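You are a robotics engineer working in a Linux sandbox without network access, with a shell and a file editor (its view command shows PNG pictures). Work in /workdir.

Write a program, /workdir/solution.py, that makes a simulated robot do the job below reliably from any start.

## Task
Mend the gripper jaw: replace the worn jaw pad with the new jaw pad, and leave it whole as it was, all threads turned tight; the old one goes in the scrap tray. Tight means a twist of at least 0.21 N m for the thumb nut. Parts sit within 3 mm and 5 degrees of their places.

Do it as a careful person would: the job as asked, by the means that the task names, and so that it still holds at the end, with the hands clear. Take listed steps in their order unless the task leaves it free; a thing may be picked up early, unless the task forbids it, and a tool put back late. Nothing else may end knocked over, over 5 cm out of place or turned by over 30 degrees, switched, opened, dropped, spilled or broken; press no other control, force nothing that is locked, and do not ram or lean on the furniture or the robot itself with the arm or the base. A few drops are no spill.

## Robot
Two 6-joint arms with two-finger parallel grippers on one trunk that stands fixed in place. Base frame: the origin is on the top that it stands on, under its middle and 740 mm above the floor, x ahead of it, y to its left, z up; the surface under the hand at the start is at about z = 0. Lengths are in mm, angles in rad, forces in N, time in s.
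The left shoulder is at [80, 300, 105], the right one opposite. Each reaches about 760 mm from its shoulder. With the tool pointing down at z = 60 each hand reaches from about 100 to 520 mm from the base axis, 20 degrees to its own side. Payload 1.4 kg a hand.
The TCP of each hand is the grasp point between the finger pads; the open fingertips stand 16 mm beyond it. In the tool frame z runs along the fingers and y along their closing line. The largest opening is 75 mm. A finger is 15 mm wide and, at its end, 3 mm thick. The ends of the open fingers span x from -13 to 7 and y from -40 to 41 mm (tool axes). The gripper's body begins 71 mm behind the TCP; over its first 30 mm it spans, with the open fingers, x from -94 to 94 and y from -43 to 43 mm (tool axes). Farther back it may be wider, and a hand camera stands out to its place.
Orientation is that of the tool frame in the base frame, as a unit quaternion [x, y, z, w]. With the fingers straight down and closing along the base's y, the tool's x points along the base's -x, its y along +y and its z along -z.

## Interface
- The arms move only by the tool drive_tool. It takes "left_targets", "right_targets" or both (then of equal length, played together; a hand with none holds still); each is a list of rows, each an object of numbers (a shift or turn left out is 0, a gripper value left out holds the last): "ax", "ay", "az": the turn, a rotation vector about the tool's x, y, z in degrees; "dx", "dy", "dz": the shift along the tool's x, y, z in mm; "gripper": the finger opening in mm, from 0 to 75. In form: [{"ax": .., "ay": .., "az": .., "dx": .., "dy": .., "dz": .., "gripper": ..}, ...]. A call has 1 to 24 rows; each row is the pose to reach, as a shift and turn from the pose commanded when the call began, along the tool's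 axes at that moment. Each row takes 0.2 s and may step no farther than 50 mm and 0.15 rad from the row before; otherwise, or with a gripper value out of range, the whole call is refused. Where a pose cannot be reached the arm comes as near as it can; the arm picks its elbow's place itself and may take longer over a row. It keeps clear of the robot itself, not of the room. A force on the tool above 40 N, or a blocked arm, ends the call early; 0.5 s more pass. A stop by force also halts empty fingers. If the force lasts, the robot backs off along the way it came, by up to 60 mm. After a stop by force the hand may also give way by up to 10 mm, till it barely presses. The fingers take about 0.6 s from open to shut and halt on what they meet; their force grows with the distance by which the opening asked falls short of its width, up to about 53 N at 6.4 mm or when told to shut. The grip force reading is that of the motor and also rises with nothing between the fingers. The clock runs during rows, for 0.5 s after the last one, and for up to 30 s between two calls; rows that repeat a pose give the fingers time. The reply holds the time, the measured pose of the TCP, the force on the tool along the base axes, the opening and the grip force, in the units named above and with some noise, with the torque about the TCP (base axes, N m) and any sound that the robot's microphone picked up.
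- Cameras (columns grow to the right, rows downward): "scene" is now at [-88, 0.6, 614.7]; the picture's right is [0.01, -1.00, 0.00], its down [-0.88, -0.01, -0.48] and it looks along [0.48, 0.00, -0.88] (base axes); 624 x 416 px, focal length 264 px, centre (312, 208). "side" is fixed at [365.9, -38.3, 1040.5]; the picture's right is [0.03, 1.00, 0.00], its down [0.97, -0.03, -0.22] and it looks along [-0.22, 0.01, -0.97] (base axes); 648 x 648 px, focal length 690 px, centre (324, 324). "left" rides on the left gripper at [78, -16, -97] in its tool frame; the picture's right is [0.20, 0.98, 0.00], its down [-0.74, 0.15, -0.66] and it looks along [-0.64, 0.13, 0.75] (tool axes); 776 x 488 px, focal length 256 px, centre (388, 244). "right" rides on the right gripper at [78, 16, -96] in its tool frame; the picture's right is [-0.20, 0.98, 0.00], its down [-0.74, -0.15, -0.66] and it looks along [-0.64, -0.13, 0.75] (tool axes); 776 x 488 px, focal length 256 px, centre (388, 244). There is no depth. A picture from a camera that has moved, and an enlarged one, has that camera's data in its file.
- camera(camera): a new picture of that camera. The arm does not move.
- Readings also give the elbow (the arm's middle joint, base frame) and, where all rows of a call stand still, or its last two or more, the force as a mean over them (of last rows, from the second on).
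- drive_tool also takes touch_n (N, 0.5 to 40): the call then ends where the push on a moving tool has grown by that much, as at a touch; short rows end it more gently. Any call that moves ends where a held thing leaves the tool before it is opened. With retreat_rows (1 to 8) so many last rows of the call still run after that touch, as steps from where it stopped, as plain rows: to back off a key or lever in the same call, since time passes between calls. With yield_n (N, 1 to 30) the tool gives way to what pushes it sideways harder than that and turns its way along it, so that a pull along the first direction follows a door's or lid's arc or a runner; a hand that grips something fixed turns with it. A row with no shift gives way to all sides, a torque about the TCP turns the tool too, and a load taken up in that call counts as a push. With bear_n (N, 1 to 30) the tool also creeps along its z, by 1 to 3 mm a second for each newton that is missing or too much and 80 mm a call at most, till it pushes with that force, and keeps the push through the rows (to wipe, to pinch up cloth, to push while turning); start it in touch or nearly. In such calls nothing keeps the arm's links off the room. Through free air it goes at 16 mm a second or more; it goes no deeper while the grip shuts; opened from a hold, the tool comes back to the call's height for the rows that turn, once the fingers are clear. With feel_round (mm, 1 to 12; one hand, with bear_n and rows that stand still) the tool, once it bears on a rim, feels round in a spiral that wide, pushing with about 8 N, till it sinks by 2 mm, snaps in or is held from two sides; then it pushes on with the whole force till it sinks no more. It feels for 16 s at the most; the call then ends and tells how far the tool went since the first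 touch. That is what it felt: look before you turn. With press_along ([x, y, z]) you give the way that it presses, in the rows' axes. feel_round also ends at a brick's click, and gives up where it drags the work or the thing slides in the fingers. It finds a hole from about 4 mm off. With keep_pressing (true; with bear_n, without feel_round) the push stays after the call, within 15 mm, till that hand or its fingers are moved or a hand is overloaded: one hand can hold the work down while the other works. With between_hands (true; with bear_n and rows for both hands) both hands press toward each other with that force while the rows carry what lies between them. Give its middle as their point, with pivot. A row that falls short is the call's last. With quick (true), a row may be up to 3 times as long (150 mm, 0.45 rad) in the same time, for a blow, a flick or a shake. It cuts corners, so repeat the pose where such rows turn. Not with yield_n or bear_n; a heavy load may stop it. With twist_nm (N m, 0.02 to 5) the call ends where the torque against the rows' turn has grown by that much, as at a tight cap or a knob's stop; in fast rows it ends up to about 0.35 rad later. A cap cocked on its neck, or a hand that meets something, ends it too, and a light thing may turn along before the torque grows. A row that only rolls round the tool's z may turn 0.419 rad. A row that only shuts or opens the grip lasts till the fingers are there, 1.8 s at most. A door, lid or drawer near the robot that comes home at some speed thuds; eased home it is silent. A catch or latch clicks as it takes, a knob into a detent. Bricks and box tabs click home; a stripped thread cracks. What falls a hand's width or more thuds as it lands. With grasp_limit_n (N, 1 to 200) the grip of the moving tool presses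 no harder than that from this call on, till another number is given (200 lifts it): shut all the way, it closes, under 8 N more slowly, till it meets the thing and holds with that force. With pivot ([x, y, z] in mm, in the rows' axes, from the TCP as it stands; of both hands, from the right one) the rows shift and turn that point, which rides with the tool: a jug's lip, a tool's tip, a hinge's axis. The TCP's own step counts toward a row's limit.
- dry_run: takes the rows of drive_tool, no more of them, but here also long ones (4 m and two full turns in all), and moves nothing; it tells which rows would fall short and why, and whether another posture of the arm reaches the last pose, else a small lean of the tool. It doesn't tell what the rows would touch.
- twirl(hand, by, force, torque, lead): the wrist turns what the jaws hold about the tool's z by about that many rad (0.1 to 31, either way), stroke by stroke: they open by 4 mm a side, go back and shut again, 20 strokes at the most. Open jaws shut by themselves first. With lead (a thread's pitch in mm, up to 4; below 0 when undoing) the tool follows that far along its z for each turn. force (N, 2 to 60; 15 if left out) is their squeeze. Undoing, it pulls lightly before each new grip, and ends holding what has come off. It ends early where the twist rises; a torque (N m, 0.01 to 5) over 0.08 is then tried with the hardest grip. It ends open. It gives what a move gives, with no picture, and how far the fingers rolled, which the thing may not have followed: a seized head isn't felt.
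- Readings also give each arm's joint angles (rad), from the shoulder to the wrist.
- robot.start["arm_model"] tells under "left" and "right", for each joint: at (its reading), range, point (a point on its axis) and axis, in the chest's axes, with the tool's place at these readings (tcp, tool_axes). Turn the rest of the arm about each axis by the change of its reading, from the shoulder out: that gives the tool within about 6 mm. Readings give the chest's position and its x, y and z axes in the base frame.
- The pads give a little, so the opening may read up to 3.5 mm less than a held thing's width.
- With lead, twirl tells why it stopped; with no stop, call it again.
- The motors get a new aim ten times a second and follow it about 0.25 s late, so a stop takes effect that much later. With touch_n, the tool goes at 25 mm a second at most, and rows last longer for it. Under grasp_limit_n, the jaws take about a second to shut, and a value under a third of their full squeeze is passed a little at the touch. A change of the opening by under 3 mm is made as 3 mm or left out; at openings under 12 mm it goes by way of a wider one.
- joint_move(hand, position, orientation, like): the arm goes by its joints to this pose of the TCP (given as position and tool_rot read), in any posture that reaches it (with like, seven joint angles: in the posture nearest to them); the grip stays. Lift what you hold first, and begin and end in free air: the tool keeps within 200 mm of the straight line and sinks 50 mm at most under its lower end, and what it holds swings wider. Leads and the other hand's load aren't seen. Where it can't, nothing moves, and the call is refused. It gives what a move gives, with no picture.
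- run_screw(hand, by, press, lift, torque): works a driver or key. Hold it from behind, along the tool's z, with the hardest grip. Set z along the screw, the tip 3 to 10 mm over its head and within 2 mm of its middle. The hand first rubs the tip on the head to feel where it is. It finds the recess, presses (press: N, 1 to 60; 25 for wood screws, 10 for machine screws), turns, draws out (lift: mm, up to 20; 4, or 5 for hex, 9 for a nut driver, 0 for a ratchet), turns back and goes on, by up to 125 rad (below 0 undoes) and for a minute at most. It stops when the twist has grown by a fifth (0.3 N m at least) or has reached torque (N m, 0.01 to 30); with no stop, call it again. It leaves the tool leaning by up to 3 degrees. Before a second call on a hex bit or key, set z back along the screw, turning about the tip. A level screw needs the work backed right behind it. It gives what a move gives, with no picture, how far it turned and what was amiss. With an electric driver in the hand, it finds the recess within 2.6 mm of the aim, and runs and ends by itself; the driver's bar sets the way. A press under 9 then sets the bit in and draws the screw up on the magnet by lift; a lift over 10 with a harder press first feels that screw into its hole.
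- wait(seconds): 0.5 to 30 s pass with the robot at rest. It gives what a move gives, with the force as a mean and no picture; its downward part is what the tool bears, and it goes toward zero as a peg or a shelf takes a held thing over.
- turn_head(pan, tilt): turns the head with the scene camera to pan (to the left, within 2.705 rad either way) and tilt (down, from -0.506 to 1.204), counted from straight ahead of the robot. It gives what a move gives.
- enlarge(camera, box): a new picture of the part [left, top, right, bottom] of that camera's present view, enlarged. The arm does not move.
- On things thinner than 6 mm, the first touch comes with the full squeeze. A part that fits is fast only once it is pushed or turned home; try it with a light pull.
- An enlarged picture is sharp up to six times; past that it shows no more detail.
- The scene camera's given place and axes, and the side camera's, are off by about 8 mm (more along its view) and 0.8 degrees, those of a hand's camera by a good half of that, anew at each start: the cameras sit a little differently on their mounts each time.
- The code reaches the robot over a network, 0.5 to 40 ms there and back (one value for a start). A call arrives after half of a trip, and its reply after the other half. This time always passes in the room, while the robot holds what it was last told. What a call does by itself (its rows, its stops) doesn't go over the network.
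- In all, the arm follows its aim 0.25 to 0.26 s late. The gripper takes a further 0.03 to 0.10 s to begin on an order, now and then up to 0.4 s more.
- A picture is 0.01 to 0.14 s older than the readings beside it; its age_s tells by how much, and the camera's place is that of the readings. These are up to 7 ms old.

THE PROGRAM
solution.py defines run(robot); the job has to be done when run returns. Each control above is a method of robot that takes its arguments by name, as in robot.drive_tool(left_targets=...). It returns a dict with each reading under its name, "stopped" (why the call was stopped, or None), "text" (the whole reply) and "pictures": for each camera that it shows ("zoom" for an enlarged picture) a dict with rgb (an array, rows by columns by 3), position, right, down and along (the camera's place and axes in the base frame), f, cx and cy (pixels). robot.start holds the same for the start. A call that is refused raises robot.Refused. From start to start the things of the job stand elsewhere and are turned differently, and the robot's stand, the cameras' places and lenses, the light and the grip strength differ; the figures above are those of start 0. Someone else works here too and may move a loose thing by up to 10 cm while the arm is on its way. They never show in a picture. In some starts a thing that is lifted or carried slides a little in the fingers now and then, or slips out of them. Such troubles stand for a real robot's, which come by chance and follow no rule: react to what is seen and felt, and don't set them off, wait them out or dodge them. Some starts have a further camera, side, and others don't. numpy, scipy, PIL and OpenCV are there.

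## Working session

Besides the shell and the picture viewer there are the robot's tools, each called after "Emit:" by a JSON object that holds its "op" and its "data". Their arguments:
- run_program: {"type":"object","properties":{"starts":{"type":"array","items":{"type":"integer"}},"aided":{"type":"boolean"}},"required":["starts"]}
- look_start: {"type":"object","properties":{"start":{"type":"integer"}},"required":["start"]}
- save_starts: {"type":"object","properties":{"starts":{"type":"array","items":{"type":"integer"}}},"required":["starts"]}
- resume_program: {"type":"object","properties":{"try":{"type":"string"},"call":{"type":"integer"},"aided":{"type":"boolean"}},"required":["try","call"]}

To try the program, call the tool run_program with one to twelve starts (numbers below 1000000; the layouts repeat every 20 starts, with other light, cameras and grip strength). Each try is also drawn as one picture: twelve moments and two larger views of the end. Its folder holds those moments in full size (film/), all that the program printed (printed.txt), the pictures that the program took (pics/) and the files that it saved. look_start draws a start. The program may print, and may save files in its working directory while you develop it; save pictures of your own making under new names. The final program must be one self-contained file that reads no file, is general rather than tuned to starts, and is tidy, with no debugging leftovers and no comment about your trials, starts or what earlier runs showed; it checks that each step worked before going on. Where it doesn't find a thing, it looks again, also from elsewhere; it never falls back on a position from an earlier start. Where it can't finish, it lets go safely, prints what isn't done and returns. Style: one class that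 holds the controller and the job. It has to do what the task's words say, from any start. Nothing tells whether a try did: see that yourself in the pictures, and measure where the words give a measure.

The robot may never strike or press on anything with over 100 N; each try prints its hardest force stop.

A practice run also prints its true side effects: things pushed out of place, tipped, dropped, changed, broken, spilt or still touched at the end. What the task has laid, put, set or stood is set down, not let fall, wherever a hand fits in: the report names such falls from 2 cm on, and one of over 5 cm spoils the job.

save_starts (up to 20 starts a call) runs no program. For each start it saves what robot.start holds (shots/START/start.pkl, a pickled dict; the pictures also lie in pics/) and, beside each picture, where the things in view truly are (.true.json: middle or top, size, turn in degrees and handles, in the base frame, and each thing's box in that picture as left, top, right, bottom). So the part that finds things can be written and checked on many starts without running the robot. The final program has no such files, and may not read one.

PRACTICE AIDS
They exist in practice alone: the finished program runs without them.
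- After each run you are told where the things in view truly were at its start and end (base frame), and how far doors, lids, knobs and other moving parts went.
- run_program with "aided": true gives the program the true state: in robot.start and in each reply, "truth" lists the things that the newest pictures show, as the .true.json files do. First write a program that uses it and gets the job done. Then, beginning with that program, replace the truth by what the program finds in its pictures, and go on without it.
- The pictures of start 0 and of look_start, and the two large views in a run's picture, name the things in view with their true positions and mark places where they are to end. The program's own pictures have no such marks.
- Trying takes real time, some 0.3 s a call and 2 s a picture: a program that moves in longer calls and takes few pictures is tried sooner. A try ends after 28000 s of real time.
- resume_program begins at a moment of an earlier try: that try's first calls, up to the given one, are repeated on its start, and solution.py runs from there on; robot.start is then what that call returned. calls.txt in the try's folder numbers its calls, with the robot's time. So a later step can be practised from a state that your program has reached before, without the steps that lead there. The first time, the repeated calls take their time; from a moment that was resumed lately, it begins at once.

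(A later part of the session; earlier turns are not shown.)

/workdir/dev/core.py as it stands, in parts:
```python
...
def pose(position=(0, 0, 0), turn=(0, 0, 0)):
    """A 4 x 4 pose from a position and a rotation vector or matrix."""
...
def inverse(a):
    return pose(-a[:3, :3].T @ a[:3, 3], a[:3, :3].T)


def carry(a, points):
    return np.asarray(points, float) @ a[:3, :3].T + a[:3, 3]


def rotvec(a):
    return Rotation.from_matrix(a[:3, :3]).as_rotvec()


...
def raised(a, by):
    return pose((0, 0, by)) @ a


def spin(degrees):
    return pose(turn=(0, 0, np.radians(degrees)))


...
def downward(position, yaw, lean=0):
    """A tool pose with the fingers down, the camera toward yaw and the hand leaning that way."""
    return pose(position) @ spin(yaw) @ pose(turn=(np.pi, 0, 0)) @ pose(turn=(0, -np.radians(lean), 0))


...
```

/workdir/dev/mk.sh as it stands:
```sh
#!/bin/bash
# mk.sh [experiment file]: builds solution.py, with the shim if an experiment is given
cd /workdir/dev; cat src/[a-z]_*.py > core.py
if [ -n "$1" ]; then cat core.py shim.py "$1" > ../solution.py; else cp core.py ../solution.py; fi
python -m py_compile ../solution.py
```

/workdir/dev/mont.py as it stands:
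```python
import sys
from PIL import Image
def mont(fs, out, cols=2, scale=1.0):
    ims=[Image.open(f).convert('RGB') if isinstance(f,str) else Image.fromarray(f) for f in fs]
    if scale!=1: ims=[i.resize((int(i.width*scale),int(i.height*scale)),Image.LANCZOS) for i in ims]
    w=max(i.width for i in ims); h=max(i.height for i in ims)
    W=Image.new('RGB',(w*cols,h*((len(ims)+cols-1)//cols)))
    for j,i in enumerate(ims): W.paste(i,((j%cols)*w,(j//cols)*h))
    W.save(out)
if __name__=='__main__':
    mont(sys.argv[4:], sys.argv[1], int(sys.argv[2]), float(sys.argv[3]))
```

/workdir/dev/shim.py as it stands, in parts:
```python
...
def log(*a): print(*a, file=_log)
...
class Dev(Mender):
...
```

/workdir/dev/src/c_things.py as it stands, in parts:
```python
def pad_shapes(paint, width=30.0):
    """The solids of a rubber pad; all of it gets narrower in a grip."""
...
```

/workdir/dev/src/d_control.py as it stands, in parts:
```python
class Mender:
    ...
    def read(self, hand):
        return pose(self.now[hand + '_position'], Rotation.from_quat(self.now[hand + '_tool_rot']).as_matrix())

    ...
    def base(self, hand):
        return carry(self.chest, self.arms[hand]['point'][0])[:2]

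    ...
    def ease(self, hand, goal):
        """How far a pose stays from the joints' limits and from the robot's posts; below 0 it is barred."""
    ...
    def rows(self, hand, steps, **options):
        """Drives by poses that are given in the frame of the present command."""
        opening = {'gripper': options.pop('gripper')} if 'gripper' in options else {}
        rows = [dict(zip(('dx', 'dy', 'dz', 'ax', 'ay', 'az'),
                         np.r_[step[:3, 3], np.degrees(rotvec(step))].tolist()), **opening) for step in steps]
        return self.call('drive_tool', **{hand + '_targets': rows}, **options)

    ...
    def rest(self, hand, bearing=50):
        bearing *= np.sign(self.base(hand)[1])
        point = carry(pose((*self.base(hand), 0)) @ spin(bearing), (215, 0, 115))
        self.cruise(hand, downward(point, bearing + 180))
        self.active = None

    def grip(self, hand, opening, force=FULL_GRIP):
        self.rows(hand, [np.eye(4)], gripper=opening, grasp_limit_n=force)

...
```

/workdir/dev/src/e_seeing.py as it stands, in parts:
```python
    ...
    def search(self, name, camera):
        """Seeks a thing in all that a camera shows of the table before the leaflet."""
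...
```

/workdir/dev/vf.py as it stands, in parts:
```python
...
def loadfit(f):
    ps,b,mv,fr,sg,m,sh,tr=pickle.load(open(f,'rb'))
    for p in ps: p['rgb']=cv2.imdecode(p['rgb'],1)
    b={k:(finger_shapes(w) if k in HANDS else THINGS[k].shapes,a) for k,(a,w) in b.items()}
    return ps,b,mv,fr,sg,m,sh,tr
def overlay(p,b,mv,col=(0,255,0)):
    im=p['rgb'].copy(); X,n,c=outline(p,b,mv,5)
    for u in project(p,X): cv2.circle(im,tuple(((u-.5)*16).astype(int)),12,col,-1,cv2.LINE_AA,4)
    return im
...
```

```bash
cd /workdir/dev; ls ../runs/018_start5/pics | tail -4; cat > t4.py <<'E'
from vf import *
fs=sorted(glob.glob('/workdir/runs/018_start5/pics/*right.png'))[-2:]
ims=[cv2.imread(f)[...,::-1][100:420,220:560] for f in fs]
for r,n in (('018_start7','0127_2'),('018_start1','0329_2'),('018_start0','0353_1'),('018_start5','0310_1')):
    f=glob.glob(f'/workdir/runs/{r}/fit_{n}*')[0]
    ps,b,mv,fr,sg,m,sh,tr=loadfit(f)
    if r in('018_start1',): b[mv[0]]=(pad_shapes('brown',28.6),b[mv[0]][1])
    b={k:(s,m@x if k in mv else x) for k,(s,x) in b.items()}
    ims.append(overlay(ps[1],b,mv)[:,130:648])
ims=[cv2.resize(np.ascontiguousarray(i),(518,488)) for i in ims]
mont(ims,'/tmp/a.png',3,1.0)
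E
python t4.py
```

```text
357_left.json
357_left.png
358_right.json
358_right.png
```

View /tmp/a.png

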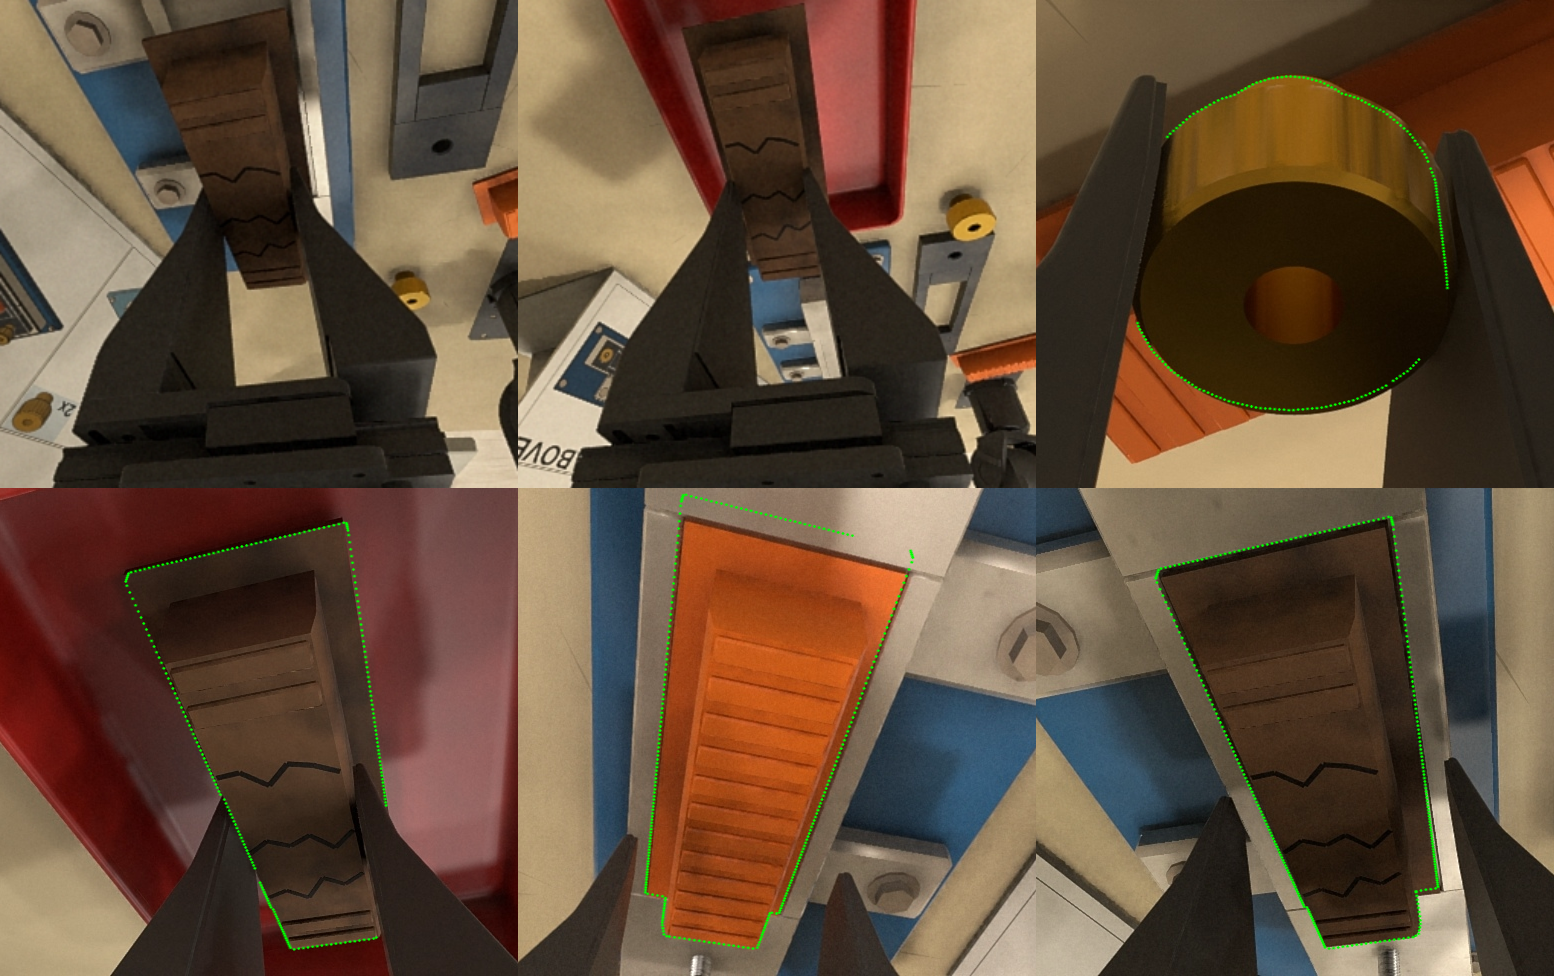

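```bash
cd /workdir/dev; cat > x9.py <<'E'
import re
def run(robot):
    s=Dev(robot); hand='left'; s.rest(hand,-20); base=s.base(hand); log(base)
    first=True
    for bearing in (0,-90):
      for z in (25,90):
        for lean in (-20,0,20):
          out=[]
          for roll in (-110,-90,-60,-30,0,30,60,90,110):
            rs=np.r_[215,215,np.linspace(180,75,22)]
            goals=[downward(carry(pose((*base,0))@spin(bearing),(r,0,z if k else 110)),bearing+180+roll,lean) for k,r in enumerate(rs)]
            back=inverse(s.read(hand)); rows=[]
            for g in goals:
                st=back@g; rows.append(dict(zip(('dx','dy','dz','ax','ay','az'),np.r_[st[:3,3],np.degrees(rotvec(st))].tolist())))
            r=robot.dry_run(left_targets=rows); t=r['text']
            if first: log(t); first=False
            m=re.search(r'row (\d+)(.{0,60})',t)
            if m:
                k=int(m.group(1))-1; w='B' if 'body' in m.group(2) else 'J' if 'joint' in m.group(2) else '?'
                out.append('%3d%s(%5.2f)'%(rs[k],w,s.ease(hand,goals[k])))
            else: out.append(' ok (%5.2f)'%s.ease(hand,goals[-1]))
          log(bearing,z,'%3d'%lean,*out)
E
./mk.sh x9.py
```

```text
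(no output)
```

Emit:
{"op": "run_program", "data": {"starts": [0], "aided": true}}

```text
start 0: the program ran to its end; ended at 4 s after 110 calls; force stops 0; side effects: none; picture: runs/019_start0/film.png
truly, at the start (base frame, mm): new jaw pad middle [252.0, 298.0, 13.0], turned -57.0 degrees; clamp frame middle [250.0, -30.0, 38.0], turned -90.0 degrees; thumb nut middle [250.0, 60.0, 55.0], turned -90.0 degrees; thumb nut middle [250.0, -120.0, 55.0], turned -90.0 degrees; worn jaw pad middle [250.0, -30.0, 42.0], turned -90.0 degrees; jaw scrap top [260.0, -320.0, 4.0], turned -90.0 degrees; scrap tray middle [260.0, -320.0, 18.0], turned -90.0 degrees; marker pen middle [620.0, 440.0, 9.0], turned -75.0 degrees; leaflet middle [455.0, 8.0, 133.0], turned -86.0 degrees; folding rule middle [620.0, -510.0, 17.0], turned -97.0 degrees
truly, at the end (base frame, mm): new jaw pad middle [252.0, 298.0, 13.0], turned -57.0 degrees; clamp frame middle [250.0, -30.0, 38.0], turned -90.0 degrees; thumb nut middle [250.0, 60.0, 55.0], turned -90.0 degrees; thumb nut middle [250.0, -120.0, 55.0], turned -90.0 degrees; worn jaw pad middle [250.0, -30.0, 42.0], turned -90.0 degrees; jaw scrap top [260.0, -320.0, 4.0], turned -90.0 degrees; scrap tray middle [260.0, -320.0, 18.0], turned -90.0 degrees; leaflet middle [446.0, -12.0, 133.0], turned -84.0 degrees; folding rule middle [620.0, -510.0, 17.0], turned -97.0 degrees; marker pen middle [620.0, 440.0, 9.0], turned -75.0 degrees
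```

```bash
cd /workdir/runs/019_start0; cut -c1-400 log.txt | tail -22
```

```text
1 t1 line<rise<cruise l x1  at [395.89 295.72 114.54] yaw 180 F [-3.0, -0.6, -1.4] M [-0.02, -0.04, 0.02] w 75.0 
2 t2 cruise<rest<run l x6  at [260.28 228.28 113.82] yaw 160 F [3.9, -0.1, 1.8] M [0.01, 0.08, -0.02] w 75.0 
[ 59.9 300. ]
left hand would fall short: row 12, 13, 14, 15, 16, 17, 18, 19, 20, 21, 22, 23, 24 (row 12: the arm would meet the robot's body; short by 4.0 mm and 0.0 rad; no clear posture reaches the last pose from here)
0 25 -20 135?( 0.15) 115?( 0.19)  95?(-0.05) 120?( 0.00) 115?(-0.08)  ok (-0.29)  90B(-0.08) 120?( 0.21) 130?( 0.12)
0 25   0 135?( 0.13) 125?( 0.17) 115?( 0.07) 150?( 0.02) 155?(-0.07)  80B(-0.33) 115?( 0.07) 125?( 0.17) 135?( 0.13)
0 25  20 135?( 0.01) 125?( 0.12) 130?( 0.18) 175?( 0.06) 180?(-0.10) 115?(-0.22) 130?( 0.18) 125?( 0.12) 130?( 0.01)
0 90 -20 125?( 0.09) 110?( 0.15) 100?(-0.02)  85B(-0.22)  80B(-0.31)  80B(-0.25) 100?(-0.02) 110?( 0.15) 125?( 0.09)
0 90   0 120?( 0.04) 110?( 0.08) 105?( 0.02)  95?(-0.28) 105?(-0.40)  80B(-0.33) 105?( 0.02) 110?( 0.08) 120?( 0.04)
0 90  20 110?(-0.01) 110?( 0.02) 110?( 0.05) 140?(-0.12) 165?(-0.20)  85B(-0.25) 110?( 0.05) 110?( 0.02) 110?(-0.01)
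-90 25 -20 215?( 0.08) 215?(-0.08) 215?(-0.31) 215?(-0.50) 215?(-0.24) 215?( 0.01) 145?( 0.27) 160?( 0.41) 170?( 0.27)
-90 25   0 215?( 0.03) 215?(-0.07) 215?(-0.20) 215?(-0.24) 215?(-0.16) 215?(-0.02) 215?( 0.13) 160?( 0.39) 215?(-0.13)
-90 25  20 215?( 0.03) 215?( 0.00) 160?( 0.30) 170?( 0.03) 215?(-0.02) 135?(-0.14) 215?( 0.06) 160?( 0.36) 215?(-0.12)
-90 90 -20 215?( 0.08) 215?(-0.08) 215?(-0.31) 215?(-0.50) 215?(-0.24)  80B(-0.25) 100?(-0.02) 110?( 0.15) 125?( 0.09)
-90 90   0 215?( 0.03) 215?(-0.07) 215?(-0.20) 215?(-0.24) 215?(-0.16)  80B(-0.33) 105?( 0.02) 110?( 0.08) 120?( 0.04)
-90 90  20 215?( 0.03) 110?( 0.02) 115?( 0.08) 135?(-0.14) 165?(-0.20)  80B(-0.24) 110?( 0.05) 110?( 0.02) 215?(-0.12)
```

```bash
cd /workdir/dev; cat > x9.py <<'E'
import re
def run(robot):
    s=Dev(robot)
    for hand,b in (('left',-50),('right',-50)):
      s.rest(hand,b); base=s.base(hand)
      for c,yaw in (((72,165),-160),((135,64),10),((72,165),-90),((100,120),45),((20,200),0)):
        for turn in (0,180):
          for off in (-30,0,30):
            out=[]
            for lean in (-20,-10,0,10,20,30):
              g=pose((*c,0))@spin(yaw-90+turn)@downward((0,off,23),90,lean)
              e=s.ease(hand,g)
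              if e==-1: out.append('   -      '); continue
              goals=[raised(g,80),raised(g,40),raised(g,15),g]
              back=inverse(s.read(hand)); rows=[]
              for q in goals:
                st=back@q; rows.append(dict(zip(('dx','dy','dz','ax','ay','az'),np.r_[st[:3,3],np.degrees(rotvec(st))].tolist())))
              t=robot.dry_run(**{hand+'_targets':rows})['text']
              m=re.search(r'\(row (\d+): (.*?); short by ([\d.]+)',t)
              out.append('%s%s%3.0f %5.2f'%(m.group(1),'B' if 'body' in m.group(2) else 'J' if 'joint' in m.group(2) else '?',float(m.group(3)),e) if m else 'ok    %5.2f'%e)
            if any(o.strip()!='-' for o in out): log(hand[0],c,yaw,turn,'%3d'%off,'|'.join(out))
      s.rest(hand)
E
./mk.sh x9.py
```

```text
(no output)
```

Emit:
{"op": "resume_program", "data": {"try": "019_start0", "call": 0}}

```text
refused: call: 1 to 110 in that try
```

```bash
cd /workdir/runs/020_start0; cut -c1-200 log.txt | grep '^[lr] ' | grep -E "^l|72, 165\) -160"
```

```text
bash: cd: /workdir/runs/020_start0: No such file or directory
cut: log.txt: No such file or directory
```

Emit:
{"op": "run_program", "data": {"starts": [0], "aided": true}}

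```text
start 0: the program ran to its end; ended at 18 s after 297 calls; force stops 0; side effects: none; picture: runs/020_start0/film.png
truly, at the start (base frame, mm): new jaw pad middle [252.0, 298.0, 13.0], turned -57.0 degrees; clamp frame middle [250.0, -30.0, 38.0], turned -90.0 degrees; thumb nut middle [250.0, 60.0, 55.0], turned -90.0 degrees; thumb nut middle [250.0, -120.0, 55.0], turned -90.0 degrees; worn jaw pad middle [250.0, -30.0, 42.0], turned -90.0 degrees; jaw scrap top [260.0, -320.0, 4.0], turned -90.0 degrees; scrap tray middle [260.0, -320.0, 18.0], turned -90.0 degrees; marker pen middle [620.0, 440.0, 9.0], turned -75.0 degrees; leaflet middle [455.0, 8.0, 133.0], turned -86.0 degrees; folding rule middle [620.0, -510.0, 17.0], turned -97.0 degrees
truly, at the end (base frame, mm): new jaw pad middle [252.0, 298.0, 13.0], turned -57.0 degrees; clamp frame middle [250.0, -30.0, 38.0], turned -90.0 degrees; thumb nut middle [250.0, 60.0, 55.0], turned -90.0 degrees; thumb nut middle [250.0, -120.0, 55.0], turned -90.0 degrees; worn jaw pad middle [250.0, -30.0, 42.0], turned -90.0 degrees; jaw scrap top [260.0, -320.0, 4.0], turned -90.0 degrees; scrap tray middle [260.0, -320.0, 18.0], turned -90.0 degrees; marker pen middle [620.0, 440.0, 9.0], turned -75.0 degrees; folding rule middle [620.0, -510.0, 17.0], turned -97.0 degrees
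```

```bash
cd /workdir/runs/020_start0; cut -c1-200 log.txt | grep '^[lr] ' | grep -E "^l|72, 165\) -160"
```

```text
l (72, 165) -160 0 -30 2B 15  0.26|2B 15  0.23|2B 14  0.20|2B 15  0.17|2B 15  0.16|2B 15  0.07
l (72, 165) -160 0   0 2B 15  0.19|2B 15  0.17|2B 14  0.16|2B 15  0.16|2B 15  0.10|1J  7 -0.13
l (72, 165) -160 0  30 2B 10  0.16|2B 10  0.16|2B 12  0.17|2B 12  0.12|1J  6 -0.09|1J 17 -0.28
l (72, 165) -160 180 -30 1B 40  0.24|2B 11  0.26|2B 11  0.28|2B  8  0.29|3B 28  0.30|3B 24  0.25
l (72, 165) -160 180   0 2B 13  0.27|2B 12  0.29|2B 12  0.31|2B 12  0.26|2B 13  0.21|2B 14  0.18
l (72, 165) -160 180  30 2B 13  0.29|2B 12  0.26|2B 11  0.22|2B 12  0.19|2B 13  0.17|2B 14  0.15
l (135, 64) 10 0 -30 1B  3 -0.29|2B 24 -0.19|3B 14 -0.11|4B  4 -0.02|ok     0.08|ok     0.19
l (135, 64) 10 0   0 2B  5 -0.17|ok    -0.02|ok     0.07|ok     0.17|ok     0.27|ok     0.14
l (135, 64) 10 0  30 ok    -0.00|ok     0.16|ok     0.26|ok     0.29|ok     0.16|ok     0.02
l (135, 64) 10 180 -30 ok     0.42|ok     0.29|ok     0.18|ok     0.08|ok    -0.00|ok    -0.06
l (135, 64) 10 180   0 ok     0.23|ok     0.11|ok    -0.00|ok    -0.09|3B  4 -0.16|2B 36 -0.21
l (135, 64) 10 180  30 ok     0.05|ok    -0.07|ok    -0.16|2B  6 -0.23|1B  7 -0.26|1B 11 -0.27
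l (72, 165) -90 0 -30 1B 43 -0.54|   -      |   -      |   -      |   -      |   -      
l (72, 165) -90 180 -30 2B 16 -0.03|3B 22  0.06|ok     0.01|2B  5 -0.10|2B 37 -0.19|1B 28 -0.26
l (72, 165) -90 180   0 ok     0.06|3B  6 -0.07|2B 11 -0.19|2B 35 -0.30|1B 28 -0.38|1B 47 -0.44
l (72, 165) -90 180  30 2B 14 -0.13|2B 23 -0.27|2B 40 -0.38|1B 21 -0.48|1B 42 -0.52|1B 58 -0.50
l (100, 120) 45 0 -30 2B 39 -0.37|3B 16 -0.20|4B  5 -0.09|ok     0.01|ok     0.11|ok     0.22
l (100, 120) 45 0   0 3B 14 -0.18|ok    -0.01|ok     0.10|ok     0.21|ok     0.31|ok     0.42
l (100, 120) 45 0  30 ok     0.01|ok     0.19|ok     0.30|ok     0.40|ok     0.46|ok     0.41
l (100, 120) 45 180 -30 ok     0.32|ok     0.33|ok     0.21|ok     0.10|2J 28 -0.04|1J  8 -0.21
l (100, 120) 45 180   0 ok     0.27|ok     0.13|ok     0.01|2J 10 -0.09|1J  8 -0.18|1J 14 -0.33
l (100, 120) 45 180  30 4B  6  0.07|ok    -0.06|2J 10 -0.18|1J  9 -0.29|1J 16 -0.37|   -      
l (20, 200) 0 0 -30 ok     0.10|ok     0.07|ok     0.07|3B 22  0.08|2B 15  0.11|2B 25  0.05
l (20, 200) 0 0   0 2B 13  0.07|2B 31  0.08|1B 16  0.11|1B 23  0.09|1B 25  0.04|1B 24 -0.01
l (20, 200) 0 0  30 1B 17  0.09|1B 16  0.09|1B 22  0.04|1B 25  0.00|1B 26 -0.03|1B 24 -0.05
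l (20, 200) 0 180 -30 1B 14  0.07|1B 16  0.03|1B 21 -0.01|1B 24 -0.04|1B 26 -0.05|1B 25 -0.08
l (20, 200) 0 180   0 1B 23 -0.02|1B 23 -0.04|1B 22 -0.05|1B 24 -0.04|1B 24 -0.04|1J 30 -0.29
l (20, 200) 0 180  30 1B 30 -0.05|1B 26 -0.04|1B 18 -0.02|2B 32 -0.02|1J 21 -0.25|   -      
r (72, 165) -160 0 -30    -      |   -      |1J 46  0.12|1J 10  0.29|2B 15  0.40|2B 15  0.37
r (72, 165) -160 0   0    -      |1J 65  0.04|1J 26  0.21|2B 13  0.34|2B 15  0.35|1B111  0.34
r (72, 165) -160 0  30 1J 87 -0.02|1J 48  0.14|1J 13  0.27|2B 11  0.34|1B122  0.34|1B138  0.35
r (72, 165) -160 180 -30 2B  8  0.24|2B  9  0.26|3B 20  0.27|1J 17  0.20|1J 43  0.12|1J 61 -0.03
r (72, 165) -160 180   0 2B 13  0.29|2B 13  0.26|2B 11  0.20|1J 32  0.14|1J 58  0.06|1J 77 -0.16
r (72, 165) -160 180  30 2B 13  0.24|2B 11  0.20|2B 11  0.14|1J 48  0.08|1J 73 -0.05|   -      
```

```bash
cd /workdir/dev; cat > x9.py <<'E'
import re
def test(s,robot,hand,g,w):
    back=inverse(s.read(hand)); rows=[]
    for q in [raised(g,80),raised(g,40),raised(g,15),g]:
        st=back@q; rows.append(dict(zip(('dx','dy','dz','ax','ay','az'),np.r_[st[:3,3],np.degrees(rotvec(st))].tolist()),gripper=w))
    t=robot.dry_run(**{hand+'_targets':rows})['text']
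    m=re.search(r'\(row (\d+): (.*?); short by ([\d.]+)',t)
    return '%s%s%3.0f'%(m.group(1),'B' if 'body' in m.group(2) else 'J' if 'joint' in m.group(2) else '?',float(m.group(3))) if m else 'ok   '
def run(robot):
    s=Dev(robot); hand='left'
    s.rest(hand,-50); c,yaw=(72,165),-160
    for real,w in ((75,40),(52,52),(42,42),(36,36),(0,0)):
        s.grip(hand,real)
        for turn in (0,180):
          for off in (-35,0,35):
            log('l',real,w,turn,'%3d'%off,'|'.join(test(s,robot,hand,pose((*c,0))@spin(yaw-90+turn)@downward((0,off,23),90,lean),w) for lean in (-20,-10,0,10,20,30)))
    s.grip(hand,42)
    for x in (-10,20,60,100,120,140):
        log('l map',x,'|'.join('%d:'%y+test(s,robot,hand,downward((x,y,23),0),42) for y in (130,140,150,160,170,180,200)))
E
./mk.sh x9.py; ls /workdir/shots/5/pics
```

```text
000_left.json
000_left.png
000_left.true.json
000_right.json
000_right.png
000_right.true.json
000_scene.json
000_scene.png
000_scene.true.json
000_side.json
000_side.png
000_side.true.json
```

Emit:
{"op": "run_program", "data": {"starts": [5], "aided": true}}

```text
start 5: the program ran to its end; ended at 16 s after 229 calls; force stops 0; side effects: none; picture: runs/021_start5/film.png
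truly, at the start (base frame, mm): new jaw pad middle [72.0, 165.0, 13.0], turned -160.0 degrees; clamp frame middle [250.0, 70.0, 38.0], turned -90.0 degrees; thumb nut middle [250.0, 160.0, 55.0], turned -90.0 degrees; thumb nut middle [250.0, -20.0, 55.0], turned -90.0 degrees; worn jaw pad middle [250.0, 70.0, 42.0], turned -90.0 degrees; jaw scrap top [260.0, -220.0, 4.0], turned -90.0 degrees; scrap tray middle [260.0, -220.0, 18.0], turned -90.0 degrees; leaflet middle [468.0, 127.0, 133.0], turned -77.0 degrees; folding rule middle [620.0, -410.0, 17.0], turned -97.0 degrees; marker pen middle [620.0, 540.0, 9.0], turned -75.0 degrees
truly, at the end (base frame, mm): new jaw pad middle [72.0, 165.0, 13.0], turned -160.0 degrees; clamp frame middle [250.0, 70.0, 38.0], turned -90.0 degrees; thumb nut middle [250.0, 160.0, 55.0], turned -90.0 degrees; thumb nut middle [250.0, -20.0, 55.0], turned -90.0 degrees; worn jaw pad middle [250.0, 70.0, 42.0], turned -90.0 degrees; jaw scrap top [260.0, -220.0, 4.0], turned -90.0 degrees; scrap tray middle [260.0, -220.0, 18.0], turned -90.0 degrees; leaflet middle [468.0, 127.0, 133.0], turned -77.0 degrees; folding rule middle [620.0, -410.0, 17.0], turned -97.0 degrees
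```

```bash
cd /workdir/runs/021_start5; cut -c1-200 log.txt | grep '^[lr] '; python -c "
import cv2,glob
a=cv2.imread(glob.glob('/workdir/shots/5/pics/*scene.png')[0])[130:340,90:400]
cv2.imwrite('/tmp/a.png',cv2.resize(a,None,fx=3,fy=3,interpolation=cv2.INTER_CUBIC))"
```

```text
l 75 40 0 -35 2B 15|2B 15|2B 14|2B 15|2B 15|2B 15
l 75 40 0   0 2B 15|2B 15|2B 14|2B 15|2B 15|1J  8
l 75 40 0  35 2B 25|2B 12|2B 14|2B 12|1J  8|1J 19
l 75 40 180 -35 1B 42|2B 11|2B 12|2B  7|3B 28|3B 24
l 75 40 180   0 2B 13|2B 13|2B 12|2B 13|2B 13|2B 15
l 75 40 180  35 2B 13|2B 13|2B 12|2B 13|2B 13|2B 14
l 52 52 0 -35 2B 15|2B 14|2B 14|2B 15|2B 15|2B 14
l 52 52 0   0 2B 16|2B 15|2B 14|2B 15|2B 15|1J  8
l 52 52 0  35 2B  5|3B 28|3B 25|3B 23|1J  7|1J 19
l 52 52 180 -35 1B 42|ok   |4B  8|3B  5|3B 11|3B 12
l 52 52 180   0 2B 15|2B 13|2B 12|2B 13|2B 13|2B 15
l 52 52 180  35 2B 13|2B 13|2B 12|2B 12|2B 13|2B 15
l 42 42 0 -35 2B 11|2B 12|2B 12|2B  7|2B  5|3B 28
l 42 42 0   0 2B 15|2B 15|2B 14|2B 15|2B 15|1J  8
l 42 42 0  35 3B 26|3B 22|3B 18|3B 13|1J  9|1J 19
l 42 42 180 -35 1B 43|ok   |ok   |4B  8|4B 17|3B  6
l 42 42 180   0 2B 13|2B 13|2B 12|2B 13|2B 13|2B 14
l 42 42 180  35 2B  9|2B 11|2B 11|2B 11|2B 10|2B 11
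l 36 36 0 -35 3B  3|3B 10|3B 15|3B 18|3B 20|3B 21
l 36 36 0   0 2B 14|2B 14|2B 12|2B 12|2B 12|1J  8
l 36 36 0  35 3B 23|3B 19|3B 13|3B  6|1J  9|1J 19
l 36 36 180 -35 1B 43|ok   |ok   |ok   |4B 13|3B  3
l 36 36 180   0 2B 12|2B 11|2B 12|2B 12|2B 12|2B 13
l 36 36 180  35 2B  5|2B  4|2B  4|3B 28|2B  5|2B  8
l 0 0 0 -35 ok   |ok   |ok   |ok   |ok   |ok   
l 0 0 0   0 ok   |ok   |ok   |ok   |ok   |1J  8
l 0 0 0  35 ok   |ok   |ok   |ok   |1J  8|1J 19
l 0 0 180 -35 1B 43|ok   |ok   |ok   |ok   |ok   
l 0 0 180   0 ok   |ok   |ok   |ok   |ok   |ok   
l 0 0 180  35 ok   |ok   |ok   |ok   |ok   |ok   
l map -10 130:ok   |140:ok   |150:ok   |160:ok   |170:ok   |180:ok   |200:ok   
l map 20 130:ok   |140:ok   |150:ok   |160:ok   |170:4B 16|180:2B 13|200:2B 13
l map 60 130:ok   |140:ok   |150:4B  6|160:2B  9|170:2B 13|180:2B 13|200:2B 28
l map 100 130:ok   |140:ok   |150:4B  6|160:3B 14|170:2B  4|180:2B 13|200:2B 34
l map 120 130:ok   |140:ok   |150:ok   |160:4B 15|170:3B 10|180:3B 18|200:2B 31
l map 140 130:ok   |140:ok   |150:ok   |160:ok   |170:4B  9|180:4B 13|200:2B 25
```

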